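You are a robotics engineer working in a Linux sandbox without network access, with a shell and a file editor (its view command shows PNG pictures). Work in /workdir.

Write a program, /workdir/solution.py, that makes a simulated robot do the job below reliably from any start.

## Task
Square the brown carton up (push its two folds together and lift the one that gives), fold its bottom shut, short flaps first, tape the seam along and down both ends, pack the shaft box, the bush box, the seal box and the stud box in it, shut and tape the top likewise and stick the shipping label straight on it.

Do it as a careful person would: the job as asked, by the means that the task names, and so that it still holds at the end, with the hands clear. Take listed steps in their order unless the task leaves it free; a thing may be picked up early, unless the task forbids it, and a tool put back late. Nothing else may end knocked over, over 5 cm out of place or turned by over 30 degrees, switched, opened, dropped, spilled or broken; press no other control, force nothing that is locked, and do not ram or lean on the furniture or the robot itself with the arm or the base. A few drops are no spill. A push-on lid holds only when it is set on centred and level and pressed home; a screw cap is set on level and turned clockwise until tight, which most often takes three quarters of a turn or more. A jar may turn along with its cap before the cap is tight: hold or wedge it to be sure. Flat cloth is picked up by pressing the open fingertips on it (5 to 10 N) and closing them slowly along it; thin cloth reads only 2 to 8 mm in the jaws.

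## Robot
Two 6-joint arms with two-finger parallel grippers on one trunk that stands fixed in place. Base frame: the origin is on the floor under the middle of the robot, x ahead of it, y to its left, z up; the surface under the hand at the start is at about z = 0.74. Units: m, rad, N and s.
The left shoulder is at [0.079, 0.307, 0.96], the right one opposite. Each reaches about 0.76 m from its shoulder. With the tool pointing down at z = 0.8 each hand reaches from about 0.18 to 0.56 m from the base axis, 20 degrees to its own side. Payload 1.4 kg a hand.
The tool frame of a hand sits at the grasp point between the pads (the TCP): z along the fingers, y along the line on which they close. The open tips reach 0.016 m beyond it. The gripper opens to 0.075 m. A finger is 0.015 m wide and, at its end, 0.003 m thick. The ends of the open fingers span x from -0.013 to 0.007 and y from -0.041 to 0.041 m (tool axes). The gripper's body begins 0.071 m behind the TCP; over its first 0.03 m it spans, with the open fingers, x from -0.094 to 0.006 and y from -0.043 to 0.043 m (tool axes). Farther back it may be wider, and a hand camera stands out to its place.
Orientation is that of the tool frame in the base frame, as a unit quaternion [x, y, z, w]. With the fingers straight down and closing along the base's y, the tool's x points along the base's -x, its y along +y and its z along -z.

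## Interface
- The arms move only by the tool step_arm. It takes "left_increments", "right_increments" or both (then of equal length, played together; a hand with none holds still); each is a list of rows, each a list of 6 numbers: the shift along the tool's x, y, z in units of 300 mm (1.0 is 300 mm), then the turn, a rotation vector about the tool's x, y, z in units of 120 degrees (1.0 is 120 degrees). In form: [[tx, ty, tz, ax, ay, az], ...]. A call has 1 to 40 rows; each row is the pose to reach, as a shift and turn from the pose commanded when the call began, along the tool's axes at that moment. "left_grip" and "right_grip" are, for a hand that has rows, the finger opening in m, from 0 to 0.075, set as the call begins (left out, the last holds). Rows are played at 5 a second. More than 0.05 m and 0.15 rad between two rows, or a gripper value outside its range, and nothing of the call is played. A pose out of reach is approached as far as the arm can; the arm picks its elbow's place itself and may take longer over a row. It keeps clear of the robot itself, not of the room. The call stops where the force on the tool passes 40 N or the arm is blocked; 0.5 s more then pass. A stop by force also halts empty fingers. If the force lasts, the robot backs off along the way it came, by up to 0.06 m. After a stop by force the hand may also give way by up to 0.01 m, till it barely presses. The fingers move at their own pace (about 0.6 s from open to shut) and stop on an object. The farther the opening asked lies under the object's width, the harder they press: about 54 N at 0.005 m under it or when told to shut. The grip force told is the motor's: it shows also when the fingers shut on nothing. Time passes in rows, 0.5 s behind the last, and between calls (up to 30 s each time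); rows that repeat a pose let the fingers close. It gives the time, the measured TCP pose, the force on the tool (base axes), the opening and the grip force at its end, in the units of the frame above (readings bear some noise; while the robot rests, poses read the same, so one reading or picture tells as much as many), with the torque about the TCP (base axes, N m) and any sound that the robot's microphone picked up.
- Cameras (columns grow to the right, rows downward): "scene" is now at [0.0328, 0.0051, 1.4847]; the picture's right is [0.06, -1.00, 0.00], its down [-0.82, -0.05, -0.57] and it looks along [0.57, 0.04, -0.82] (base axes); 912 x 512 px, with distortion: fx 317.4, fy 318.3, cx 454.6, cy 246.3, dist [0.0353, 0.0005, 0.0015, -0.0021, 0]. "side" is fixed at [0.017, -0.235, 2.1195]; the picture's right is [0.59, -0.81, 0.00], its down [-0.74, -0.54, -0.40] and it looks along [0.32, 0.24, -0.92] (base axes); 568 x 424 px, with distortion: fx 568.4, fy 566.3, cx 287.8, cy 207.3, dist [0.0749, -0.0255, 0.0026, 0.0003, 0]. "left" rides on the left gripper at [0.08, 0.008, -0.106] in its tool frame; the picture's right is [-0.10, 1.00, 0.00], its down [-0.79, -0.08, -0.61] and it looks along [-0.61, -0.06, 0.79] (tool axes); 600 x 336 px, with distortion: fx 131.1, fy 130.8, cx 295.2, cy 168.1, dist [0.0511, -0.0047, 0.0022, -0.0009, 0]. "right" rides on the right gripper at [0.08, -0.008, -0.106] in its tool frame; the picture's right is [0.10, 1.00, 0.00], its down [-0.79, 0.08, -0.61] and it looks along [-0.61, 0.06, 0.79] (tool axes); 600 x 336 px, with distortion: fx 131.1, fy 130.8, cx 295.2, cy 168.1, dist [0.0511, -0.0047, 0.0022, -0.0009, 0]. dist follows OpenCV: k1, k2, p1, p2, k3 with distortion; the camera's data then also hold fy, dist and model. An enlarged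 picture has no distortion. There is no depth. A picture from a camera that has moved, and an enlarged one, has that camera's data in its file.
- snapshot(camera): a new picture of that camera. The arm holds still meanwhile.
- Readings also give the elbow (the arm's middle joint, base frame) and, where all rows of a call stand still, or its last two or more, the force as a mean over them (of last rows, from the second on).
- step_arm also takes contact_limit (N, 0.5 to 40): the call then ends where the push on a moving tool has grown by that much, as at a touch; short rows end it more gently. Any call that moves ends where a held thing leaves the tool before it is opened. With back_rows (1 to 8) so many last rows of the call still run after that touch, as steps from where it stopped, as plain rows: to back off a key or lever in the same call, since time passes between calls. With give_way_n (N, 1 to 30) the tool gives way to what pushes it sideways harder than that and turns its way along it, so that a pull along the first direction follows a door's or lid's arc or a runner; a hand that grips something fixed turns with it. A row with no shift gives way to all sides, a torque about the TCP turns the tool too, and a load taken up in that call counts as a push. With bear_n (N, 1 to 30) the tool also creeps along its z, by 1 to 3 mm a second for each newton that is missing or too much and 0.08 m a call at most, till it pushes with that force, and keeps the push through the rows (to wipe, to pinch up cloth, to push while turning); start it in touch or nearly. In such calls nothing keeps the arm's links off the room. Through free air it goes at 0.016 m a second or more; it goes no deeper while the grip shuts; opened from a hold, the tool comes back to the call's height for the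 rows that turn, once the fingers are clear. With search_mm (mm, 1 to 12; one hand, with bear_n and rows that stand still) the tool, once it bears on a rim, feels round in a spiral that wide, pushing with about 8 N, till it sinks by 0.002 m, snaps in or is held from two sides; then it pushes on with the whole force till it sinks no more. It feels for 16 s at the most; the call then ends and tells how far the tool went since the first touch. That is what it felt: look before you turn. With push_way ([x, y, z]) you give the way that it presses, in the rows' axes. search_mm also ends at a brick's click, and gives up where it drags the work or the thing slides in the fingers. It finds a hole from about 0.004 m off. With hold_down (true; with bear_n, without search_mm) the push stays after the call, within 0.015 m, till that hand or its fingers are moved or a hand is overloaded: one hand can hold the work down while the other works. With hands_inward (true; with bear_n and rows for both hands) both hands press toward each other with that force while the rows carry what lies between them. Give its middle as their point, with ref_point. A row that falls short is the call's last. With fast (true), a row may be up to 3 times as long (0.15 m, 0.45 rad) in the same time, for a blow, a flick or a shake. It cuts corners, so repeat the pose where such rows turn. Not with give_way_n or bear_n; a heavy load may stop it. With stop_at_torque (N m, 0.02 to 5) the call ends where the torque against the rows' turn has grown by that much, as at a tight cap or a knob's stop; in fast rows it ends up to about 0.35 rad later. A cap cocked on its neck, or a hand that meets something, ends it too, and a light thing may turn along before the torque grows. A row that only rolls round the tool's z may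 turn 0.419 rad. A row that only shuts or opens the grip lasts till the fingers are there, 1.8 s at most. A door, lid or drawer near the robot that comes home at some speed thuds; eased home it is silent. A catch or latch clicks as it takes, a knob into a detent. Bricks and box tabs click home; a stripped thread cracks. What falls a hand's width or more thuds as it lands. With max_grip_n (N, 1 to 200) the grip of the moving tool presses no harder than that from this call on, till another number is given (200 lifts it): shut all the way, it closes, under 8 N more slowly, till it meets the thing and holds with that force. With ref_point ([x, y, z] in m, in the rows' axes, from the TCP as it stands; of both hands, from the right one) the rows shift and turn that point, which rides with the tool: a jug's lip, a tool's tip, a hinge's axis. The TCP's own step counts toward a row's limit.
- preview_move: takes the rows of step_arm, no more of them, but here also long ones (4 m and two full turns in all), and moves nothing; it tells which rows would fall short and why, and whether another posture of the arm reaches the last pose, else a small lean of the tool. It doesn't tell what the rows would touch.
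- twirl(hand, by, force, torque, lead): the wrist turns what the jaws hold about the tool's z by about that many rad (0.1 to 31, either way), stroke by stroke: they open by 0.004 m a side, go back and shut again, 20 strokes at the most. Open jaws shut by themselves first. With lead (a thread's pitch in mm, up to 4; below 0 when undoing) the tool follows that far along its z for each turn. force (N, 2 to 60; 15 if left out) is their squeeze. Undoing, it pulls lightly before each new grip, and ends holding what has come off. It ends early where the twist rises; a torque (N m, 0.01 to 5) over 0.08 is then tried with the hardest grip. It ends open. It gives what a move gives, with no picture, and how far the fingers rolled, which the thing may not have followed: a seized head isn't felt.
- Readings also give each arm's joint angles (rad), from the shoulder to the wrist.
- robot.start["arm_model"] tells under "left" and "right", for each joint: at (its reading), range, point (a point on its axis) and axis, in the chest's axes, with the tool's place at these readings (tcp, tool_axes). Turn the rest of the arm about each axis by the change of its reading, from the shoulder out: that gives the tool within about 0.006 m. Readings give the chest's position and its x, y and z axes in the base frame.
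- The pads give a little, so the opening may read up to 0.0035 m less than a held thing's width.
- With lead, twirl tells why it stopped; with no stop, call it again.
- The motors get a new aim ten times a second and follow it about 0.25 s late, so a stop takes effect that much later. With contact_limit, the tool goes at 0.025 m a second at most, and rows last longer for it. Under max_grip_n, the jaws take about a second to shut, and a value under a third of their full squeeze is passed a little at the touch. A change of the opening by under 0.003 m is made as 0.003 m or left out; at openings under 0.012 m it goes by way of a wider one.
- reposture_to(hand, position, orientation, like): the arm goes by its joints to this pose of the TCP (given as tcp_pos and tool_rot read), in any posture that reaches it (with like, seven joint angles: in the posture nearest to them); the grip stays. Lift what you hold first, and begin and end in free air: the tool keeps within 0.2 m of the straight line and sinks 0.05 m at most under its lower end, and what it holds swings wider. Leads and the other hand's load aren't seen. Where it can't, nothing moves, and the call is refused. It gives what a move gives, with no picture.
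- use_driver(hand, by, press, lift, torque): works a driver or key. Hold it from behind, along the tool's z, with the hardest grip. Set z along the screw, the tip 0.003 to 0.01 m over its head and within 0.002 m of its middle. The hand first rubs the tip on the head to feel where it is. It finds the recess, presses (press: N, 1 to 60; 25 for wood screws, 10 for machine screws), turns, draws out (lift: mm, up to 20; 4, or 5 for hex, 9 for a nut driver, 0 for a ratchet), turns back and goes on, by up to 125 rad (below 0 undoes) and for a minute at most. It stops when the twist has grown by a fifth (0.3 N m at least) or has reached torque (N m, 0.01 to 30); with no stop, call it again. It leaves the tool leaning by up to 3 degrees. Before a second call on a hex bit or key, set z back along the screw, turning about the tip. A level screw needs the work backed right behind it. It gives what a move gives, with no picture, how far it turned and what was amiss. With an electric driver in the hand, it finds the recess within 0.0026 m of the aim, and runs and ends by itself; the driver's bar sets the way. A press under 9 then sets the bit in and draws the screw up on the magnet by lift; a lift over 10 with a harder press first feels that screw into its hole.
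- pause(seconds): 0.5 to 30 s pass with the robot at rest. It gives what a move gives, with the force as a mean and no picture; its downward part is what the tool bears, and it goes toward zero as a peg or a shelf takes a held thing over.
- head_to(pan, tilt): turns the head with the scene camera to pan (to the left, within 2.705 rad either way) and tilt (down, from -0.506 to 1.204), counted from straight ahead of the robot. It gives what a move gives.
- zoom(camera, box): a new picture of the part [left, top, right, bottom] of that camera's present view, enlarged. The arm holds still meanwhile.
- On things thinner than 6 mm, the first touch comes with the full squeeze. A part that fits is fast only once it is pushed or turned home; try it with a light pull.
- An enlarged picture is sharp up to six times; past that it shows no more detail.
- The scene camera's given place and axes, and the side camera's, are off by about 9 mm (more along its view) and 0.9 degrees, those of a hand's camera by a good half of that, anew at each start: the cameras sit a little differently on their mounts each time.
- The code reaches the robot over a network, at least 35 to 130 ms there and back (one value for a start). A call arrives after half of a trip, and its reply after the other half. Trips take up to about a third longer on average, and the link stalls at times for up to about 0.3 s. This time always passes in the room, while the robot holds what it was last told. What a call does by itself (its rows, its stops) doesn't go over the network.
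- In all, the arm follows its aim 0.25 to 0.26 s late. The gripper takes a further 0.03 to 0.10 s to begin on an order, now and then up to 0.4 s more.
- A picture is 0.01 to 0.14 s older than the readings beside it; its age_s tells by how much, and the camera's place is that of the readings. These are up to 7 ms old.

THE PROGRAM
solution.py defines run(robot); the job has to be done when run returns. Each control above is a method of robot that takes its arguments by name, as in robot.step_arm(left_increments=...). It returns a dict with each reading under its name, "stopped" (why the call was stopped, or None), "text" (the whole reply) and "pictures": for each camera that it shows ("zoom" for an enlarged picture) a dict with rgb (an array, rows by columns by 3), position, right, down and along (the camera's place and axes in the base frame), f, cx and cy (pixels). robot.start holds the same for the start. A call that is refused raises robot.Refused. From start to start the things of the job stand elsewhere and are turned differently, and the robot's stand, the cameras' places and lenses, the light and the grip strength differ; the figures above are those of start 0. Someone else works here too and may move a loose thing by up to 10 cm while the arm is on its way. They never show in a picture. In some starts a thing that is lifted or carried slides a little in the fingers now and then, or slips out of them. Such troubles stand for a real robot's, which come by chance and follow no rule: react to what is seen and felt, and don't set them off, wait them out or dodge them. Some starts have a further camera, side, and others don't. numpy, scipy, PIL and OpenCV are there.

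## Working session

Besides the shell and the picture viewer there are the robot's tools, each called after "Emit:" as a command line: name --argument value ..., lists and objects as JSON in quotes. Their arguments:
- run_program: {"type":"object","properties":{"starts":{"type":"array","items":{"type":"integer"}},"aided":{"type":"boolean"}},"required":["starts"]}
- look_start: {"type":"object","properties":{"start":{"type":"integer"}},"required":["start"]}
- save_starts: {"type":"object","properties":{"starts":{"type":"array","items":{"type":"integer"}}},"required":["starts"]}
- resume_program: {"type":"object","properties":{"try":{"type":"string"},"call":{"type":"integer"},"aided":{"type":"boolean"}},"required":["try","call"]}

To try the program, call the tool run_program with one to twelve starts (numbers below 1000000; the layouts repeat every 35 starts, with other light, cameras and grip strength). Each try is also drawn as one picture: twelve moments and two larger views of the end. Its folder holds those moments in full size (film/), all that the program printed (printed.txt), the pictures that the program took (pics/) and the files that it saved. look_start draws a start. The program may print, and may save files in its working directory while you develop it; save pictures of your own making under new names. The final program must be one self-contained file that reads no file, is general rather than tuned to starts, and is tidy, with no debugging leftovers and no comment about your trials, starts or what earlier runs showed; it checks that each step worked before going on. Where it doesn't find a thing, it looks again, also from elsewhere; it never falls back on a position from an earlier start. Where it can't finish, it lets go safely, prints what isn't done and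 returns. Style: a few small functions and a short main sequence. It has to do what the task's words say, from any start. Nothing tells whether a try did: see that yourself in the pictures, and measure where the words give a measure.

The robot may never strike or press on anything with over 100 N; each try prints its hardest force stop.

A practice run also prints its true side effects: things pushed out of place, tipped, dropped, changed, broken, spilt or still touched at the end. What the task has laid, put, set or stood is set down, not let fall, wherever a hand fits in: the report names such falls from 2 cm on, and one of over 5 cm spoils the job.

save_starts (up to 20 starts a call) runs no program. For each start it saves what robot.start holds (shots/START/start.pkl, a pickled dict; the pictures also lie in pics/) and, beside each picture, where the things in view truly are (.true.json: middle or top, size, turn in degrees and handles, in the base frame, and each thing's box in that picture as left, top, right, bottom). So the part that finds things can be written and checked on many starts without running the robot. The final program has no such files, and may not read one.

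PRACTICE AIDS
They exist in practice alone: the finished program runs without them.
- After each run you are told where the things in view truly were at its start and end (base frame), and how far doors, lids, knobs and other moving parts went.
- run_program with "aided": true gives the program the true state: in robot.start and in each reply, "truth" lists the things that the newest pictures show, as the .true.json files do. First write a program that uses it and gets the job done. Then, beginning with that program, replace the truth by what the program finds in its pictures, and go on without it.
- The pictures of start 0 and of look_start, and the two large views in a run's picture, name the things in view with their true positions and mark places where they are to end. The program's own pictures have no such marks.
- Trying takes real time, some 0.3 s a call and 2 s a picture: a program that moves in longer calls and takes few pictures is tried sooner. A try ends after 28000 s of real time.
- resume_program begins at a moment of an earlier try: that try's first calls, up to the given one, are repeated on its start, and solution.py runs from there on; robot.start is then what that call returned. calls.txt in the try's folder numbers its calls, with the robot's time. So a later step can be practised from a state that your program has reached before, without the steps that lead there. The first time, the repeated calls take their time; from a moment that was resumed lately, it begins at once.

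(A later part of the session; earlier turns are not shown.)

```bash
cd /workdir && sed -n 1,420p src/e_job.py
```

```text
# ---------------------------------------------------------------- picking and placing

def pick(rig, hand, name, grasp, width, force):
    """Takes a thing by this grasp (a pose in its frame) and lifts it a little; False if the jaws missed it.

    If a finger comes down on the thing, the jaws open wide and then go a little aside."""
    place, gun = rig.places[name], name == 'gun'
    T, above = place @ grasp, (0.07 if gun else 0.055) * Z
    behind = moved(T, -0.022 * gun * place[:3, 0])
    rig.travel(hand, moved(behind, above), min(0.075, width + 0.03))
    if has_moved(rig, hand, name):
        return False
    for aside in (0, 0, 0.012, -0.012):
        over, low = (moved(behind, aside * T[:3, 1] + up) for up in (above - 0.015 * Z, 0))
        rig.track({hand: [over, low]}, cap=3)
        if rig.at(hand)[2, 3] < low[2, 3] + 0.016:
            break
        log('LANDED', name, aside, rig.at(hand)[2, 3] - low[2, 3])
        rig.insist({hand: over})
        rig.grip(hand, 0.075)
    else:
        return False
    if gun:
        rig.track({hand: moved(T, aside * T[:3, 1])}, cap=3)
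    rig.grip(hand, 0, force)
    rig.shift(**{hand: above - 0.017 * Z})
    if abs(rig.opening(hand) - width) > 0.007:
        rig.move({hand: T})
        rig.grip(hand, 0.075)
        rig.shift(**{hand: above})
        return False
    rig.holds[hand], rig.grasps[hand], rig.load[hand] = name, grasp, balls_of(name, np.linalg.inv(grasp))
    del rig.blocks[name]
    return True


def persist(rig, action):
    """Does something with a thing in the hand, and begins anew if the thing slips out."""
    for _ in range(4):
        try:
            return action()
        except Slipped as slip:
            print(slip)
            rig.withdraw()
            find(rig, slip.name)
    raise Trouble('a thing kept slipping from the fingers')


def release(rig, hand, place, spread=0.03):
    name = rig.holds.pop(hand)
    rig.grip(hand, min(0.075, rig.opening(hand) + spread))
    rig.load[hand] = NOTHING
    note(rig, name, place)


def set_down(rig, hand, place):
    T, up = place @ rig.grasps[hand], 0.075 if rig.holds[hand] == 'gun' else 0.065
    rig.travel(hand, moved(T, 0.04 * Z), step=0.03)
    rig.track({hand: moved(T, 0.015 * Z)}, tries=2)
    rig.move({hand: [moved(rig.told[hand], -0.015 * Z), moved(T, -0.002 * Z)]}, 0.008)
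    release(rig, hand, place)
    rig.shift(**{hand: up * Z})


def on_table(rig, points):
    """How far the outermost of these points lies inside the table's edges."""
    return -clearance(np.c_[points[:, :2], np.full((len(points), 2), [-1, 0])][:, None], [rig.table]).max()


def spots(xs, ys, yaws, z=TABLE):
    return [flat(x, y, yaw, z) for x in xs for y in ys for yaw in yaws]


def slide(rig, paths, down, cap):
    """Sets the fingertips down on a thing, and takes it along their paths from where they come to stand."""
    for hand, path in paths.items():
        rig.travel(hand, moved(path[0], 0.03 * Z), 0)
    rig.track({hand: moved(path[0], 0.012 * Z) for hand, path in paths.items()}, cap=3, tries=2)
    rig.slacken(*paths)
    rig.move({hand: [path[0], pushing(hand, path[0], -down * Z)] for hand, path in paths.items()}, 0.01)
    offsets = {hand: (tip_of(rig.at(hand)) - tip_of(path[0])) * [1, 1, 0] for hand, path in paths.items()}
    count = min(map(len, paths.values()))
    for k in (*range(1, count), count - 1):
        ways = {hand: unit_rows(tip_of(path[k]) - tip_of(path[k - 1])) for hand, path in paths.items()}
        rig.track({hand: rig.level(hand, moved(path[k], offsets[hand] + 0.005 * ways[hand])) for hand, path in paths.items()},
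                  cap, step=0.012, push={hand: 2 * way - down * Z for hand, way in ways.items()})
    rig.shift(**dict.fromkeys(paths, 0.05 * Z))


def drag(rig, start, goal, points, down):
    """Slides the carton with a fingertip of each hand on its top, at the first of that hand's points that serves."""
    longest = max(np.linalg.norm(put(goal, point) - put(start, point)) for hand in HANDS for point in points[hand])
    places = [between(start, goal, s) for s in np.linspace(0, 1, 2 * int(longest / 0.05) + 3)]
    paths, some = {}, slice(None, None, len(places) // 2)
    for hand in HANDS:
        def room(path):
            between_arms = min((apart([left], [right]) for left, right in zip(paths.get('left', [])[some], path[some])), default=1)
            return min(0.012, between_arms - 0.005, rig.rate(hand, [moved(T, up * Z) for T in path[some] for up in (0.01, 0.035)], ('carton',)))

        paths[hand] = best([[tip(put(C, point), aim(-azimuth * SIGN[hand], lean)) for C in places]
                            for point in points[hand] for lean in (20, 10, 30) for azimuth in (45, 20, 70, 0)], room, -0.007)
    slide(rig, paths, down, 4.5)
    rig.places['carton'] = between(start, goal, 0.9)


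# ---------------------------------------------------------------- the gun

TAPING_GRASP = pose(HANDLE, aim(180))


def plain_grasp(lean):
    return pose(HANDLE, aim(0, lean))


def gun_room(rig, place, grasps):
    """Room to spare for the gun at this place, and for the hand at these grasps."""
    balls = balls_of('gun', moved(place, 0.012 * Z))
    room = clearance(balls[None], rig.obstacles(('gun', 'table')))[0]
    return min(room, on_table(rig, balls[6:]), *(rig.rate('right', moved(place @ G, up * Z), ('gun',), 0.05) + 0.3 * (up - 0.01) for G in grasps for up in (0.01, 0.05)))


def take_gun(rig, grasp):
    for _ in range(4):
        if 'right' in rig.holds:
            return
        find(rig, 'gun')
        if not pick(rig, 'right', 'gun', grasp, 0.022, 200):
            rig.retire('right')
    if 'right' not in rig.holds:
        raise Trouble('the tape gun could not be taken')


def move_gun(rig, grasp, place):
    def carry():
        take_gun(rig, grasp)
        set_down(rig, 'right', place)

    persist(rig, carry)


def turning_place(rig, C, height, lean):
    """The room at the place on the carton where the gun can lie so that the hand can take it either way round, and that place."""
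    def room(T):
        poses = [moved(T @ G, up * Z) for G in (plain_grasp(lean), TAPING_GRASP) for up in (0.02, 0.055)]
        spare = 0.1 * margin('right', poses)
        return spare - 0.05 if spare < 0 else min(clearance(balls_of('gun', T)[None], rig.obstacles(('gun', 'carton', 'table')))[0], rig.rate('right', poses, ('gun', 'carton'), 0.05))

    xs, ys = (np.arange(-0.06, 0.07, 0.03), np.arange(-0.24, 0.04, 0.03)) if height < 0.05 else ((-0.03, 0), (-0.06, -0.03, 0, 0.03))
    places = [pose(put(C, [x, y, height]), turn(Z, yaw)) @ pose([-0.03, 0, 0]) for x in xs for y in ys for yaw in range(-100, -20, 10)]
    return highest(places, room)


def park_gun(rig):
    """Lays the gun, held for taping, as far to the right as there is room."""
    places = spots(np.arange(0.25, 0.6, 0.03), np.arange(-0.63, -0.1, 0.03), range(75, 300, 15))
    places = sorted((T for T in places if margin('right', T @ TAPING_GRASP) > 0.12), key=lambda T: balls_of('gun', T)[:, 1].max())
    place = next((T for T in places if gun_room(rig, T, [TAPING_GRASP]) > 0.012), None)
    if place is None:
        raise Trouble('there is no room for the tape gun')
    move_gun(rig, TAPING_GRASP, place)


def home_lean(rig, ignore=()):
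    return best((15, 25, 8, 0), lambda lean: min(0.015, rig.rate('right', [moved(rig.places['gun home'] @ plain_grasp(lean), up * Z) for up in (0, 0.065)], ('gun', 'table') + ignore)))


def ready_gun(rig):
    """Turns the gun round, since the wrist can tape with it only when it holds it back to front."""
    lean = home_lean(rig)
    move_gun(rig, plain_grasp(lean), turning_place(rig, rig.places['carton'], 0.012, lean)[1])
    park_gun(rig)


FINISHING = [C for yaw in (25, 0, 90) for C in spots((0.44, 0.48, 0.41), (0.05, 0.09, 0.13), [yaw])]


def return_gun(rig):
    """Lays the gun where it was found; if need be, it is first turned round again on the finished carton."""
    def room(C):
        beside = clearance(balls_of('gun', home)[None], [block(C, *SHAPES['top shut'][0])])[0]
        return min(0.018, standing_room(rig, C, 0.1), beside - 0.025, turning_place(rig, C, top, lean)[0])

    home, top, lean = rig.places['gun home'], CREASE['top'] + 0.003, home_lean(rig, ('carton',))
    if rig.places['gun'][2, 3] < TABLE + 0.05 and not near(rig.places['gun'], home, 0.1, 45):
        C = slide_shut(rig, 'top shut', best(FINISHING, room), lambda C, tries: room(C) > 0.01 - 0.003 * tries)
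        rig.retire('left')
        move_gun(rig, TAPING_GRASP, turning_place(rig, C, top, lean)[1])
    for _ in range(3):
        move_gun(rig, plain_grasp(lean), home)
        rig.retire()
        if near(find(rig, 'gun'), home, 0.03, 20):
            return
    raise Trouble('the tape gun does not lie where it was found')


# ---------------------------------------------------------------- squaring and turning

def at_fold(C, hand, point, lean=45):
    return C @ tip(point, turn(X, -lean * SIGN[hand]) @ aim(0))


def fold_at(angle):
    """The right fold of the carton as it is opened."""
    return np.array([0, -0.12, 0.004]) + 0.168 * turn(X, -angle) @ -Y


def clamp(C, hand, centre, pitch, out=0.0):
    """Fingertips against an end wall."""
    R = turn(Y, pitch) @ axes(turn(X, -78 * SIGN[hand]) @ -Z, Z)
    return C @ tip(centre + (0.12 + out) * SIGN[hand] * Y - 0.005 * R[:, 0], R)


# For each quarter turn: the tilts (0 is bottom up), how far the bottom reaches, the grip point and the jaws' opening.
# The carton may pivot on the fingertips, so it is gripped toward the side that is to come up. Number 0 only carries it.
TURNS = {0: ((0, 0), DEPTH + FLAP, np.array([0, 0, 0.02]), 0.05),
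         1: ((-90, 0), DEPTH + FLAP, np.array([-0.026, 0, 0.008]), 0.013),
         2: ((0, -90), DEPTH + 0.004, np.array([0.042, 0, 0]), 0.013),
         3: ((-90, -180), DEPTH + 0.004, np.array([0.031, 0, 0.008]), 0.013)}


def quarter_turn(number, start, goal):
    """Frames, grip points and angles by which the carton is turned."""
    tilts, bottom, grip, _ = TURNS[number]

    def height(tilt):
        up = np.cos(np.radians(tilt))
        return max(-up * bottom, up * (DEPTH + FLAP)) + 0.089 * abs(np.sin(np.radians(tilt)))

    shares = np.r_[0, np.linspace(0, 1, 10), 1]
    lifts = np.r_[0, 0.015, np.full(9, 0.027 if number else 0.015), 0]
    turned = shares * (tilts[1] - tilts[0])
    return [(between(start, goal, s), (height(tilts[0] + a) + lift) * Z + turn(Y, a) @ grip, a + 90 * (number != 1))
            for s, a, lift in zip(shares, turned, lifts)]


def turn_plan(rig, number, start, goal, ignore=()):
    """The room that a quarter turn leaves, and each hand's best roll for it."""
    stages, rolls, spare = quarter_turn(number, start, goal), {}, 1

    def rate(hand, roll):
        poses = [clamp(C, hand, p, a + roll) for C, p, a in stages[4:9:2]]
        poses += [clamp(C, hand, p, a + roll, out) for C, p, a in (stages[0], stages[-1]) for out in (0, 0.02)]
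        return rig.rate(hand, poses, ('carton',) + ignore, TURNS[number][3])

    for hand in HANDS[::-1]:
        room, rolls[hand] = max((rate(hand, roll), roll) for roll in (-90, -75, -60, -45))
        spare = min(spare, room)
        if ignore and spare < -0.01:
            break
    return spare, rolls


def stations():
    """Places where the carton faces the robot, so that both hands reach it alike."""
    return [flat(x, y, np.degrees(np.arctan2(y, x - 0.06)) + skew)
            for x in (0.39, 0.42, 0.45, 0.48) for y in np.arange(0, 0.21, 0.03) for skew in (-6, -3, 0, 3)]


def outline(C, low, high):
    return put(C, [[x, y, 0] for x in (low[0], high[0]) for y in (low[1], high[1])])


def standing_room(rig, C, half):
    """Room round the carton that reaches so far across, and how safely it stands on the table."""
    rim = np.vstack([rod([x, -0.125, 0.03], [x, 0.125, 0.03], 0, 4) for x in (-half, half)])
    return min(clearance(np.c_[put(C, rim[:, :3]), rim[:, 3]][None], rig.obstacles(('carton', 'table', *BOXES)))[0],
               on_table(rig, outline(C, [-0.04, -0.12], [0.04, 0.12])) - 0.015)


def rate_station(rig, C):
    room = min(standing_room(rig, C, 0.137), 0.01 + 0.1 * pinch_hold('bottom', 1, [(C, 0)])[0])
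    return room if room < -0.02 else min(room, short_flap_room(rig, C, 'bottom') + 0.004, *(turn_plan(rig, n, C, C, tuple(BOXES))[0] for n in (1, 2, 3)))


def rate_bench(rig, C):
    """How well the open carton stands for packing and for folding its short top flaps."""
    return min(standing_room(rig, C, 0.1), 0.1 * margin('left', inside(C, 'stud box', *PACKING['stud box'][:2], 0.02, 0)),
               0.1 * pinch_hold('top', -1, [(C, 0), (C, TRAP)])[0], short_flap_room(rig, C, 'top'))


def rate_squaring(rig, C, station):
    boxes = tuple(BOXES)
    poses = {'left': [at_fold(C, 'left', [0, 0.14, 0.02]), at_fold(C, 'left', [0, 0.12, 0.03], 62)],
             'right': [nudge(C, 0.01, 0, 0.03), cradle(C, 10, 0.06), cradle(C, 90), cradle(C, 135)]}
    rim = np.vstack([rod([x, -0.29, 0.02], [x, 0.12, 0.02], 0, 9) for x in (-0.137, 0, 0.137)])
    room = clearance(np.c_[put(C, rim[:, :3]), rim[:, 3]][None], rig.obstacles(boxes + ('carton', 'table')))[0]
    spare = min(room, on_table(rig, outline(C, [-0.05, -0.29], [0.05, 0.14])) - 0.01,
                *(rig.rate(hand, poses[hand], boxes + ('carton', 'table')) for hand in HANDS))
    return spare - 0.02 if spare < -0.02 else min(spare, turn_plan(rig, 1, C, station, boxes)[0])


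def flat_room(C):
    return block(C, [-0.145, -0.3, 0], [0.145, 0.135, 0.2])


def best_place(options, score, least):
    """The best of these places on the table, made better yet by small steps."""
    rough = best(options, score, least)
    return flat(*climb(lambda values: score(flat(*values)), np.r_[rough[:2, 3], yaw_of(rough)], (0.01, 0.015, 3), 2)[1])


def choose_places(rig):
    """Where the carton is turned, where it is packed, where it is squared and where it is taped."""
    def squaring_score(C):
        return (min(rate_squaring(rig, C, station), 0.012) - 0.01 * gap(C, rig.places['carton'])[0]
                - 0.002 * sum(stands_clear(name, rig.places[name], ([flat_room(C)], None)) < 0 for name in awkward))

    station = best_place(stations(), lambda C: min(rate_station(rig, C), 0.01) - 0.02 * gap(C, flat(0.44, 0, 0))[0], -0.02)
    bench = best([station] + spots((0.39, 0.42, 0.45), (0, 0.04, 0.08), (0, 8)), lambda C: min(rate_bench(rig, C), 0.01) - 0.01 * gap(C, station)[0], 0)
    awkward = [name for name in BOXES if not box_grasps(rig, name, rig.places[name])]
    squaring = best_place(spots(np.arange(0.38, 0.49, 0.02), np.arange(0, 0.22, 0.03), range(-1, 24, 6)), squaring_score, -0.02)
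    rig.places.update(station=station, bench=bench, squaring=squaring, **{end + ' taping': taping_place(rig, end, bench) for end in CREASE})


LEFT_FOLD, RUN_UP, JAWS = 0.121 * Y, 0.016 * Y, 0.028


def squeeze(C, right, fold, force, left_lean=38, lift=1):
    """Commands under which the right hand, at this pose, pushes its fold toward the left fingertip."""
    way = C[:3, :3] @ unit(LEFT_FOLD - fold) * force
    return {'left': pushing('left', at_fold(C, 'left', LEFT_FOLD, left_lean), -way * [0.85, 0.85, 0] - (2 + 0.25 * force) * Z),
            'right': pushing('right', right, way + lift * Z)}


def span(rig):
    return np.linalg.norm(tip_of(rig.at('left')) - tip_of(rig.at('right')))


def nudge(C, jaws, angle, out=0.0):
    """The right hand with its upper fingertip in the middle of the fold; at angle 0 the lower one is on the table."""
    reach = (jaws / 2 + 0.003) * np.sqrt(0.5)
    return at_fold(C, 'right', fold_at(angle) + [0, -0.002 - reach - out, reach - 0.006])


def meet_folds(rig, C, jaws):
    """Stands the left fingertip on the table as a stop and pushes the carton up to it; C is where it then lies."""
    poses = {'left': at_fold(C, 'left', LEFT_FOLD, 38), 'right': nudge(C, jaws, 0, 0.03)}
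    for hand, T in poses.items():
        rig.travel(hand, moved(T, 0.035 * Z), jaws * (hand == 'right'))
    rig.track({hand: moved(T, 0.012 * Z) for hand, T in poses.items()}, cap=3)
    rig.move({hand: [T, pushing(hand, T, -(7 if hand == 'left' else 3) * Z)] for hand, T in poses.items()}, 0.008)
    hover = (rig.at('right')[2, 3] - poses['right'][2, 3] + 0.002) * Z
    rig.track({'right': [moved(nudge(C, jaws, 0, out), hover) for out in (0.03, 0.015)]}, cap=2, step=0.008)
    log('hover', hover[2], rig.at('right')[2, 3] - poses['right'][2, 3] - hover[2], tip_of(rig.at('left'))[2])
    return rig.move(squeeze(C, moved(nudge(C, jaws, 0), hover), fold_at(0), 10, lift=0), 0.006)


def press_folds(rig, C, jaws, stages):
    steps = [squeeze(C, nudge(C, jaws, angle), fold_at(angle), force) for angle, force in stages]
    rig.move({hand: [step[hand] for step in steps] for hand in HANDS}, 0.008)


def crack_open(rig, C, jaws):
    """Pushes the folds together and lifts the right one, which gives; False if the carton stayed flat."""
    if not meet_folds(rig, C, jaws):
        return False
    before = span(rig)
    for stages in (((2, 24), (2, 24), (5, 24), (5, 24), (9, 22)), ((16, 16), (22, 12), (27, 10))):
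        press_folds(rig, C, jaws, stages)
        log('crack', true_shear(rig), round(1000 * (span(rig) - before), 1))
        if span(rig) < before - 0.025:
            return False
    for stages in (((33, 8.5), (40, 7.5)), ((50, 7), (60, 6.5))):
        if span(rig) > before - 0.005:
            press_folds(rig, C, jaws, ((20, 4), (5, 2)))
            return False
        press_folds(rig, C, jaws, stages)
        log('crack', true_shear(rig), round(1000 * (span(rig) - before), 1))
    return True


def cradle(C, angle, out=0.0):
    """The right jaws, open by JAWS, astride the right fold."""
    below = max(angle, 45)
    lower = JAWS * np.sqrt(0.5) / np.sin(np.radians(below)) * turn(X, -below) @ Y
    return at_fold(C, 'right', fold_at(angle) + lower + JAWS / 2 * turn(X, -45) @ Z - out * Y)


def lift_fold(rig, C, angles):
    """Lifts the fold in the right jaws through these angles; False if the carton does not follow."""
    steps = [squeeze(C, cradle(C, a), fold_at(a), np.interp(a, [10, 22, 30, 45, 60, 90], [18, 14, 11.5, 8.5, 6.5, 4.5]),
                     np.interp(a, [10, 30, 75, 105], [38, 45, 45, 62])) for a in angles]
    rig.insist({hand: [step[hand] for step in steps] for hand in HANDS}, 0.009, {'right': JAWS})
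    log('lift', angles[-1], true_shear(rig), rig.at('right')[:3, 3] - cradle(C, angles[-1])[:3, 3], tip_of(rig.at('left')) - put(C, LEFT_FOLD), round(span(rig), 3))
    if span(rig) < np.linalg.norm(LEFT_FOLD - fold_at(angles[-1])) + 0.03:
        return True
    rig.insist({'right': [cradle(C, a) for a in np.linspace(angles[-1], 10, 6)]}, 0.012)
    rig.grip('right', 0.07)
    rig.insist({'right': cradle(C, 10, 0.07)}, 0.012)
    return False


def take_fold(rig, C, shear):
    """Stands the left fingertip down as a stop and lifts the fold of a carton that is ajar already."""
    stop, angle = at_fold(C, 'left', LEFT_FOLD, 38), max(13, shear)
    rig.travel('left', moved(stop, 0.035 * Z), 0)
    rig.move({'left': [stop, pushing('left', stop, -7 * Z)]}, 0.008)
    rig.travel('right', cradle(C, angle, 0.07), 0.07)
    rig.move({'right': [cradle(C, angle, 0.05), cradle(C, angle, RUN_UP[1])]}, 0.012)
    rig.grip('right', JAWS)
    return all(lift_fold(rig, C, (a,)) for a in (14, 22, 30, 45, 60) if a > shear)


def square_up(rig):
    """Opens the carton and bends it past square, so that it springs back to square."""
    for jaws in (0.007, 0.01, 0.004, 0.007, 0.01, None):
        C, shear = find_tube(rig)
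        if abs(shear - 90) < 12:
            return C @ pose(-WIDTH * np.cos(np.radians(shear)) * Y)
        if jaws is None or shear > 90:
            raise Trouble('the carton could not be squared')
        C = (place_flat(rig) if shear < 15 else C) @ pose(RUN_UP)
        opened = crack_open(rig, C, jaws) if shear < 5.5 else take_fold(rig, C, shear)
        if opened and all(lift_fold(rig, C, angles) for angles in ((75,), (90, 105), (120,), (130,))):
            rig.call('pause', seconds=30)
            rig.insist({'right': [cradle(C, a) for a in (120, 105, 90)] + [backed(cradle(C, 85), 0.04)]}, 0.012)
            rig.insist({'left': at_fold(C, 'left', LEFT_FOLD + [0, 0.03, 0.004], 62)}, 0.012)
            rig.shift(left=C[:3, :3] @ [0, 0.03, 0.06])
```

```bash
cd /workdir && sed -n 420,860p src/e_job.py
```

```text
            rig.shift(left=C[:3, :3] @ [0, 0.03, 0.06])
        else:
            rig.shift(left=C[:3, :3] @ [0, 0.02, 0.05], right=C[:3, :3] @ [0, -0.05, 0.03])


def can_turn(rig, number, C, least=-0.035):
    return near(C, rig.places['station'], 0.025, 9) or turn_plan(rig, number, C, rig.places['station'])[0] > least


def turn_over(rig, number, start, shape):
    """Turns the carton by a quarter between both hands and sets it down at the station, where it should have this shape."""
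    rolls = turn_plan(rig, number, start, rig.places['station'])[1]
    log('turn', number, turn_plan(rig, number, start, rig.places['station'])[0], rolls)
    plan, gives = quarter_turn(number, start, rig.places['station']), dict.fromkeys(HANDS, 0.0)

    def poses(stages, out=0.0, force=0.0):
        return {hand: [pushing(hand, clamp(C, hand, p, a + rolls[hand], gives[hand] + out), -force * SIGN[hand] * C[:3, 1]) for C, p, a in stages]
                for hand in HANDS}

    for hand, (T,) in poses(plan[:1], 0.02).items():
        rig.travel(hand, T, TURNS[number][3])
    rig.move(poses(plan[:1]), 0.012)
    rig.move(poses(plan[:1], force=6), 0.011)
    gives = {hand: np.clip(SIGN[hand] * start[:3, 1] @ (tip_of(rig.at(hand)) - tip_of(T)), -0.025, 0.025) for hand, (T,) in poses(plan[:1]).items()}
    log(' gives', gives)
    for stages in (plan[:2], plan[2:7], plan[7:-1], plan[-1:]):
        rig.insist(poses(stages, force=6.3), 0.011)
        log(' turning', turn_report(rig, stages[-1]))
    rig.move(poses(plan[-1:], 0.008), 0.006)
    rig.move(poses(plan[-1:], 0.04))
    note(rig, 'carton', rig.places['station'], shape)


def turn_bottom_up(rig):
    C = square_up(rig)
    if not can_turn(rig, 1, C):
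        raise Trouble('the carton lies where it cannot be turned')
    turn_over(rig, 1, C, 'bottom open')
    if not stands_up(rig):
        raise Trouble('the carton did not turn')


# ---------------------------------------------------------------- the flaps

TRAP = 47   # bent so far, a long flap stays over the short ones


def on_flap(C, end, way, angle, R, out, aside, up=0.068):
    """The hand, turned by R, with its fingertip on the outside of the flap that folds this way."""
    crease = CREASE[end] * Z - way * [WIDTH, LENGTH, 0] - 0.0035 * abs(way[1]) * Z
    return C @ tip(crease + aside + turn(np.cross(Z, way), angle) @ (up * Z - out * way), R)


def short_flap(C, end, hand, skew, angle, out=0.002):
    R = aim(-90 * SIGN[hand] + skew, np.interp(angle, [0, 30, 70, 97, 130, 155], [60, 45, 45, 32, 24, 15]))
    return on_flap(C, end, -SIGN[hand] * Y, angle, R, out, 0.025 * (end == 'top' and hand == 'right') * X)


def short_flap_skew(rig, C, end, hand):
    """The room that a hand has at its short flap, and how far it is best turned for it."""
    return max((min(0.012, rig.rate(hand, [short_flap(C, end, hand, skew, *at) for at in ((0, 0.04), (30, 0.06), (70,), (97,), (125,), (155,))], ('carton', *BOXES)))
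                - 1e-5 * abs(skew), skew) for skew in (0, -12, 12, -24, 24))


def short_flap_room(rig, C, end):
    return min(short_flap_skew(rig, C, end, hand)[0] for hand in HANDS)


def long_flap(C, end, hand, angle, out=0.003, azimuth=-125, up=0.068):
    """The left fingertip on the outside of the far long flap, or the right one on that of the near one."""
    aims = ((azimuth, 50, 0), (-90, 25, -22)) if hand == 'left' else ((0, 65, 0), (0, 35, 0))
    R = aim(*(np.interp(angle, [0, 90], pair) for pair in zip(*aims)))
    return on_flap(C, end, -SIGN[hand] * X, angle, R, out, 0, up)


def pinch(C, end, hold, angle, out=0.0):
    """The left jaws round a long flap's edge; the hold tells which flap (1 is the far one), where along it and the hand's lean."""
    side, along, lean = hold
    return C @ pose([side * WIDTH, along, CREASE[end]], turn(Y, -side * angle)) @ pose((0.072 + 0.004 * (lean > 70) + out) * Z, aim(-90, lean))


def pinch_hold(end, side, stages):
    """The margin that the joints can keep through stages of the carton's place and the flap's angle, and the hold to take.

    A hand that leans much may meet the flap's edge with its body, so that is the last choice."""
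    holds = [(side, *way) for way in ((0.06, 50), (0.02, 50), (0.06, 62), (0.02, 56), (0.02, 62), (0.03, 68), (0.02, 75))]
    margins = {hold: min(0.15, margin('left', [pinch(C, end, hold, angle, out) for C, angle in stages for out in (0, 0.04)])) for hold in holds}
    return max(margins.values()), max(holds, key=lambda hold: min(margins[hold], 0.15 if hold[2] < 65 else 0.05))


def take_flap(rig, C, end, hold, angle):
    rig.travel('left', pinch(C, end, hold, angle, 0.04), 0.07)
    rig.track({'left': [pinch(C, end, hold, angle, out) for out in (0.025, 0)]}, cap=3)
    if rig.grip('left', 0) > 0.012:
        log('REGRIP', hold, rig.opening('left'))
        rig.grip('left', 0.06)
        rig.track({'left': pinch(C, end, hold, angle, 0.007)}, cap=3, tries=2)
        rig.grip('left', 0)


def leave_flap(rig, C, end, hold, angle):
    rig.grip('left', 0.05)
    rig.shift(left=pinch(C, end, hold, angle, 0.02)[:3, 3] - pinch(C, end, hold, angle)[:3, 3])
    rig.track({'left': pinch(C, end, hold, angle, 0.052)}, cap=3, tries=2)


def bend(rig, on, spans, cap=12, force=0, brace=None):
    """Bends flaps through their spans of angles and tells how far it got; the fingertips wait for the card, so as not to slide down it.

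    brace gives the hand that keeps the carton in place meanwhile, its pose and how hard it bears down."""
    angle, last, stalls = min(a for a, _ in spans.values()), max(b for _, b in spans.values()), 0
    for _ in range(8 + int(last - angle) // 8):
        goals, ways, push = {}, {}, {}
        for hand, span in spans.items():
            a = np.clip(angle, *span)
            goals[hand], ways[hand] = on(hand, a), unit(tip_of(on(hand, a + 1)) - tip_of(on(hand, a - 1)))
            push[hand] = force * min(1, (a - span[0]) / 28) * ways[hand]
        if brace:
            (hand, T, down), (bender,) = brace, spans
            goals[hand], ways[hand] = rig.level(hand, T) if down else T, ways[bender] * [-1, -1, 0]
            push[hand] = max(push[bender], rig.force(bender) * (down > 0), key=ways[bender].dot) * [-1, -1, 0] - down * Z
        rig.track(goals, cap, push=push)
        lag = sum((tip_of(T) - tip_of(rig.at(hand))) @ ways[hand] for hand, T in goals.items()) / len(spans) / 0.0012
        log(' bend', round(angle), round(lag))
        stalls = (stalls + 1) * (lag > 19)
        if angle == last and lag < 6 or stalls > 3:
            break
        angle = min(last, angle + np.clip(20 - lag, 0, 14))
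    return angle


def bend_short_flaps(rig, end):
    """Bends both flaps far in and holds them, since card springs back; over the boxes the near long flap traps the right one."""
    C, angles = on_station(rig) if end == 'bottom' else on_bench(rig), rig.flaps
    deepest = {'left': 155, 'right': 155} if end == 'bottom' else {'left': 146, 'right': 97}
    skews = {hand: short_flap_skew(rig, C, end, hand)[1] for hand in HANDS}
    first = {hand: np.clip(angles[hand] - 10, -5, 70) for hand in HANDS}

    def on(hand, *at):
        return short_flap(C, end, hand, skews[hand], *at)

    def leave(*hands):
        rig.insist({hand: [on(hand, a) for a in np.linspace(deepest[hand], 45, 8)] + [on(hand, 30, 0.06)] for hand in hands}, 0.025)

    for hand in HANDS:
        rig.travel(hand, on(hand, first[hand], 0.04), 0)
    rig.track({hand: on(hand, first[hand], 0.015) for hand in HANDS}, cap=3)
    note(rig, 'carton', C, end + ' folded')
    ahead = max(HANDS, key=first.get)
    if abs(first['left'] - first['right']) > 25:
        first[ahead] = 97
        bend(rig, on, {ahead: (angles[ahead], 97)})
    if bend(rig, on, {hand: (first[hand], deepest[hand]) for hand in HANDS}) < 55:
        rig.insist({hand: on(hand, 20, 0.06) for hand in HANDS}, 0.02)
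        return clear_long_flap(rig, end)
    rig.call('pause', seconds=30)
    if end == 'bottom':
        leave(*HANDS)
    else:
        leave('left')
        turn_long_flap(rig, find_held_carton(rig, 'top folded'), end, -1, (max(0, angles['near']), TRAP, 28), lambda: leave('right'))
    rig.retire()


def turn_long_flap(rig, C, end, side, angles, meanwhile=lambda: None):
    """Takes a long flap by its edge at the first angle, keeps it at the second for a while and lets it go at the third."""
    start, turned, rest = angles
    hold = pinch_hold(end, side, [(C, start), (C, turned)])[1]
    take_flap(rig, C, end, hold, start)
    rig.track({'left': [pinch(C, end, hold, a) for a in (*np.linspace(start, turned, 5)[1:], turned)]}, cap=4, step=0.01)
    rig.call('pause', seconds=10)
    meanwhile()
    rig.track({'left': [pinch(C, end, hold, a) for a in np.linspace(turned, rest, 3)[1:]]}, cap=4, step=0.01)
    leave_flap(rig, C, end, hold, rest)


def clear_long_flap(rig, end):
    """Bends outward the long flap that leans in most, since the short ones catch on its edges."""
    rig.retire()
    C = find_carton(rig)
    angle, side = max((rig.flaps['far'], 1), (rig.flaps['near'], -1))
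    turn_long_flap(rig, C, end, side, (angle, -34 if end == 'top' else -15, -6))
    rig.retire()


def fold_short_flaps(rig, end):
    for tries in range(4):
        find_carton(rig)
        if rig.flaps['left'] > 76 and rig.flaps['right'] > 89 - 4 * max(tries, 1):
            return
        if tries < 3:
            bend_short_flaps(rig, end)
    raise Trouble('the short flaps would not stay in')


def swing_to(rig, end, goal):
    """Slides and turns the open carton, which has just been seen, by one of its long flaps.

    Where it is then seen tells how far across it the left fingertips lie from their readings."""
    C, missed = rig.places['carton'], 0
    for tries in range(3):
        if near(C, goal, 0.015 + 0.004 * tries, 4.5 + 1.5 * tries):
            break
        places, angles = [between(C, goal, s) for s in np.linspace(0, 1, 6)], {1: rig.flaps['far'], -1: rig.flaps['near']}
        holds = [pinch_hold(end, side, [(T, angle) for T in (*places[::2], goal)]) for side, angle in angles.items() if side != missed]
        hold = max(holds, key=lambda pair: min(pair[0], 0.03) - 0.001 * angles[pair[1][0]] + 0.02 * pair[1][0])[1]
        rig.retire('right')
        take_flap(rig, C, end, hold, angles[hold[0]])
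        missed = hold[0] * (rig.opening('left') < 0.001)
        path = [C] if missed else places[1:] + [goal]
        rig.track({'left': [pinch(T, end, hold, angles[hold[0]]) for T in path]}, cap=6, step=0.012)
        pinched = tip_of(rig.at('left'))
        leave_flap(rig, path[-1], end, hold, angles[hold[0]])
        note(rig, 'carton', path[-1], rig.shape)
        C = find_carton(rig)
        if hold[0] == 1 and angles[1] < 12 and not missed:
            rig.astray = WIDTH - 0.002 - put(np.linalg.inv(C), pinched)[0]
            log('astray', rig.astray)
    return C


def on_bench(rig):
    """Where the upright carton, which has just been seen, stands after it has been moved to the bench if need be."""
    return rig.places['carton'] if rate_bench(rig, rig.places['carton']) > 0.003 else swing_to(rig, 'top', rig.places['bench'])


def on_station(rig):
    """Where the carton, just seen bottom up, stands after it has been squared at the station if need be.

    It shears at a touch while its flaps are up, so it is carried between both hands, which squares it too."""
    station = rig.places['station']
    for _ in range(3):
        C = rig.places['carton']
        if abs(rig.skew) < 4.5 and (near(C, station, 0.015, 4) or short_flap_room(rig, C, 'bottom') > 0):
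            break
        if min(rig.flaps[hand] for hand in HANDS) > 60:
            return swing_to(rig, 'bottom', station)
        if can_turn(rig, 0, C):
            turn_over(rig, 0, C, rig.shape)
            find_carton(rig)
        else:
            swing_to(rig, 'bottom', station)
    return rig.places['carton']


def long_flap_azimuth(rig, C, end, ignore=(), first='left', second='right'):
    """The room that the hands have at the long flaps, and from where the left one best comes."""
    def room(azimuth):
        ways = {hand: [long_flap(C, end, hand, *at, azimuth=azimuth) for at in ((0, 0.035), (35, 0.05), (52,), (88,))] for hand in HANDS}
        brace = [long_flap(C, end, second, a, 0, azimuth, 0.04) for a in (0, 28)]
        phases = ({first: ways[first], second: brace}, {first: ways[first][-1:], second: ways[second]})
        return min(0.012, apart(**phases[0]) - 0.005, apart(**phases[1]), *(rig.rate(hand, ways[hand], ('carton', *ignore)) for hand in HANDS)) - 1e-5 * azimuth

    return highest((-155, -145, -135, -125, -115), room)


def bend_long_flaps(rig, C, end, angles, tries):
    """Bends one long flap down after the other, and the other hand keeps the carton from sliding away.

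    When this is done again, that hand bears down harder and farther from the flap's edge. If over the boxes the far flap
    keeps catching on a short one, the near flap goes first, which presses the short ones down."""
    def on(hand, angle, out=0.003, up=None):
        return long_flap(C, end, hand, angle, out, azimuth, up or 0.068 + again * (-0.00015 * angle if hand == first else 0.007 - 0.00008 * angle))

    first, second = ('right', 'left') if end == 'top' and tries > 1 and angles['left'] < 30 else ('left', 'right')
    azimuth, again = long_flap_azimuth(rig, C, end, (), first, second)[1], tries > 0
    down = 15 if again else 11
    for hand in HANDS[::-1]:
        rig.travel(hand, on(hand, angles[hand], 0.035), 0.04 * (hand == 'right'))
    rig.track({second: on(second, angles[second], 0.015, 0.04)}, cap=3)
    brace = second, on(second, angles[second], 0, 0.04), 0
    for hand in (first, second):
        rig.slacken(hand)
        rig.track({hand: on(hand, angles[hand], 0.015)}, cap=3)
        bend(rig, on, {hand: (angles[hand] - 5, 88)}, 7, 4.5, brace)
        brace = hand, on(hand, 88), down
        rig.slacken(hand)
        rig.move({hand: pushing(hand, on(hand, 88), -down * Z)}, 0.012)
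    rig.call('pause', seconds=4)
    rig.move({hand: [on(hand, a) for a in (75, 62, 50)] + [on(hand, 35, 0.05)] for hand in HANDS}, 0.02)


def fold_long_flaps(rig, end):
    """Turns the carton to where it is taped, and bends its long flaps until they stay half shut.

    If neither of them has given, a short flap has risen between them and is bent in again."""
    for tries in range(4):
        C = find_carton(rig)
        if tries in (1, 2) and max(rig.flaps['far'], rig.flaps['near']) < 30:
            bend_short_flaps(rig, end)
            C = find_carton(rig)
        if rig.flaps['far'] < 25 or not near(C, rig.places[end + ' taping'], 0.045, 15):
            C = swing_to(rig, end, rig.places[end + ' taping'])
        if min(rig.flaps['far'], rig.flaps['near']) > 40:
            return note(rig, 'carton', C, end + ' ajar')
        if tries < 3:
            bend_long_flaps(rig, C, end, {'left': rig.flaps['far'], 'right': rig.flaps['near']}, tries)
            rig.retire()
    raise Trouble('the long flaps would not stay down')


# ---------------------------------------------------------------- taping

def gun_on(C, end, along, up, tilt):
    """The right hand's pose with the roller's middle at this place on the seam's plane."""
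    R = turn(X, tilt) @ np.column_stack([-Z, -Y, -X])
    return C @ pose([0, along, CREASE[end] + 0.0035 + up] - R @ ROLLER, R) @ TAPING_GRASP


def press_on(C, end, across, along, R, up=0.0):
    return C @ tip([across, along, CREASE[end] + 0.0035 + up], R)


# The fingertips grip only while they stand within some 40 degrees of square to the card.
FIRST_HOLD = (0, 0.088, aim(-90, 34))
CLOSING = ((0.085, 0.075), (0.048, 0.075), (0.034, 0.073), (0.024, 0.063), (0.014, 0.056), (0.005, 0.051))
STROKE = ((-0.165, -0.06, -3), (-0.162, 0.035, -3), (0, 0.012, -25), (0.12, 0.012, -48), (0.152, 0.018, -48),
          (0.137, -0.065, -48), (0.15, -0.06, -20))


def side_hold(rig, C, end):
    """The room that the left hand has while the gun goes down the left end, and how it best holds the carton then."""
    def room(hold):
        left = arm_balls('left', joints('left', press_on(C, end, *hold)), hand_balls(0))
        return min(0.015, clearance(left, [], arm)[0] - 0.028, clearance(left, [], gun)[0]) - 0.07 * hold[1]

    q = np.array([joints('right', gun_on(C, end, *at)) for at in STROKE[2:]])
    arm, gun = (arm_balls('right', q, balls).reshape(-1, 4) for balls in (hand_balls(0.022), balls_of('gun', np.linalg.inv(TAPING_GRASP))))
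    holds = [(0.06, along, aim(*angles)) for along in (0, 0.04, 0.08)
             for angles in ((-90, 25, -22), (-90, 15, -28), (-110, 28, -18), (-135, 33, -8), (-160, 34, 0))]
    holds = [hold for hold in holds if rig.rate('left', [press_on(C, end, *hold, up) for up in (0, 0.05)], ('carton', *BOXES)) > 0.01]
    return highest(holds, room)


def taping_place(rig, end, station):
    def score(C):
        ignore = ('carton', 'table', 'gun') + tuple(BOXES)
        hold = press_on(C, end, *FIRST_HOLD)
        spare = min(0.025, standing_room(rig, C, 0.1),
                    rig.rate('right', [gun_on(C, end, *at) for at in STROKE], ignore, 0.022, balls_of('gun', np.linalg.inv(TAPING_GRASP))),
                    0.2 * pinch_hold(end, 1, [(C, 0)])[0], rig.rate('left', [pushing('left', hold, -14 * Z), moved(hold, 0.085 * Z)], ignore, 0.055))
        if spare < -0.005:
            return spare
        return min(spare, long_flap_azimuth(rig, C, end, ignore)[0], side_hold(rig, C, end)[0]) + 0.1 * spare + 0.002 * (1 - gap(C, station)[1])

    return best(spots(np.arange(0.36, 0.52, 0.03), np.arange(-0.09, 0.07, 0.03), (45, 53, 60, 67)), score, -0.005)


def hold_down(rig, C, end, hold, stages, push):
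    """Presses on the top with both left fingers, through stages of height and opening, and gives the hand's pose."""
    rig.travel('left', press_on(C, end, *hold, stages[0][0]), stages[0][1])
    for up, opening in stages[1:]:
        rig.track({'left': press_on(C, end, *hold, up)}, cap=12, grip={'left': opening})
    rig.move({'left': pushing('left', press_on(C, end, *hold, 0.003), C[:3, :3] @ push)}, 0.01)
    log('hold', tip_of(rig.at('left'))[2] - C[2, 3] - CREASE[end] - 0.0035, rig.force('left'), flaps(truth(rig)))
    return press_on(C, end, *hold, 0.003)


class Stroke:
    """The roller's run over the carton; what it touches and what the camera sees tell how far, in the gun's frame, it is off its readings."""

    def __init__(self, rig, C, end):
        self.rig, self.C, self.end = rig, C, end
        self.error, self.doubt = np.zeros(3), 0.015 ** 2 * np.eye(3)
        self.sag, self.pull, self.across, self.brace = np.zeros(6), np.zeros(3), 0.0, None

    def seam(self):
        return moved(self.C, (CREASE[self.end] + 0.0035) * Z)

    def gun(self):
        return self.rig.at('right') @ np.linalg.inv(TAPING_GRASP)

    def place(self):
        """Where the roller's middle is, across, along and above the seam."""
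        return put(np.linalg.inv(self.seam()) @ self.gun(), ROLLER + self.error)

    def amends(self):
        """The move that undoes the error; a large one across means that the gun has turned in the jaws, so the hand turns back."""
        excess = self.error[2] - np.clip(self.error[2], -0.02, 0.02)
        return pose(ROLLER, turn(Y, np.clip(np.degrees(excess / (ROLLER - HANDLE)[0]), -10, 10))) @ pose(-ROLLER - self.error)

    def learn(self, ways, point, drift=0.0):
        """Takes in that the roller's middle lies level with the point in each of these ways, in which it may have drifted so far."""
        ways = np.atleast_2d(ways) @ self.gun()[:3, :3]
        self.doubt += 0.004 ** 2 * np.eye(3) + drift ** 2 * ways.T @ ways
        gain = self.doubt @ ways.T @ np.linalg.inv(ways @ self.doubt @ ways.T + 0.002 ** 2 * np.eye(len(ways)))
        self.error += gain @ ways @ (put(np.linalg.inv(self.gun()), point) - ROLLER - self.error)
        self.doubt -= gain @ ways @ self.doubt

    def sight(self, least=0.42):
        found = find_roller(self.rig, put(self.seam(), self.place()), least)
        if found is not None:
            self.learn(*found)

    def roll(self, along, up, tilt, push=(0, 0), tries=1, step=0.01):
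        """Runs the roller to this place, pushing along and up with these forces and pulling as the tape asks.

        The left hand, if it braces the carton, takes up half of the push along."""
        free, R = np.r_[0, push] == 0, self.C[:3, :3]
        gun = moved(gun_on(self.C, self.end, along, up, tilt), self.across * R[:, 0]) @ np.linalg.inv(TAPING_GRASP) @ self.amends()
        T, q = gun @ TAPING_GRASP, joints('right', gun @ TAPING_GRASP)
        J = R.T @ jacobian('right', q, put(gun, ROLLER))
        for _ in range(tries):
            self.pull *= free
            lead = J.T @ (self.pull + np.r_[0, push]) / STIFFNESS + lead_for('right', T, 4.5 * Z, put(gun, [0.03, 0, 0.029]))
            goals = {'right': tool('right', q + lead + self.sag)}
            if self.brace is not None:
                goals['left'] = pushing('left', self.brace, R @ [0, 1.5 - push[0] / 2, -14])
            self.rig.insist(goals, step)
            miss = free * ([self.across, along, up] - self.place())
            self.pull = np.clip(self.pull + 0.7 * np.linalg.solve(J / STIFFNESS @ J.T, miss), -9, 9)
            log('roll', (along, up, tilt), push, roller_report(self.rig, self.C, self.end), 'est', (self.place() * 1000).round(), 'pull', self.pull.round(1), self.rig.heard[-12:])
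            if np.linalg.norm(miss) < 0.004:
                break
        return T

    def settle(self, *at):
        """Goes to a place in free air and learns how far the arm sags there."""
        T = self.roll(*at, step=0.02)
        self.sag += 0.8 * (joints('right', T) - joints('right', self.rig.at('right')))
        self.pull = np.zeros(3)

    def feel(self, *at):
        """Goes toward a place that may lie inside the carton, without pulling any harder for falling short."""
        pull = self.pull.copy()
        self.roll(*at)
        self.pull = pull

    def touch(self, along, up, tilt, push):
        """Bears on the carton and learns where its face is."""
        self.roll(along, up, tilt, push)
        k = 1 if push[0] else 2
        if abs(self.place()[k] - (along, up)[k - 1]) > 0.036:
            raise Trouble('the roller missed the carton')
        self.learn(self.C[:3, k], put(self.seam(), [0, along, up]), 0.008)
        self.roll(along, self.place()[2] if k == 1 else up, tilt, push)


WALL = LENGTH + 0.0145   # where the roller's middle is as it bears on an end wall
```

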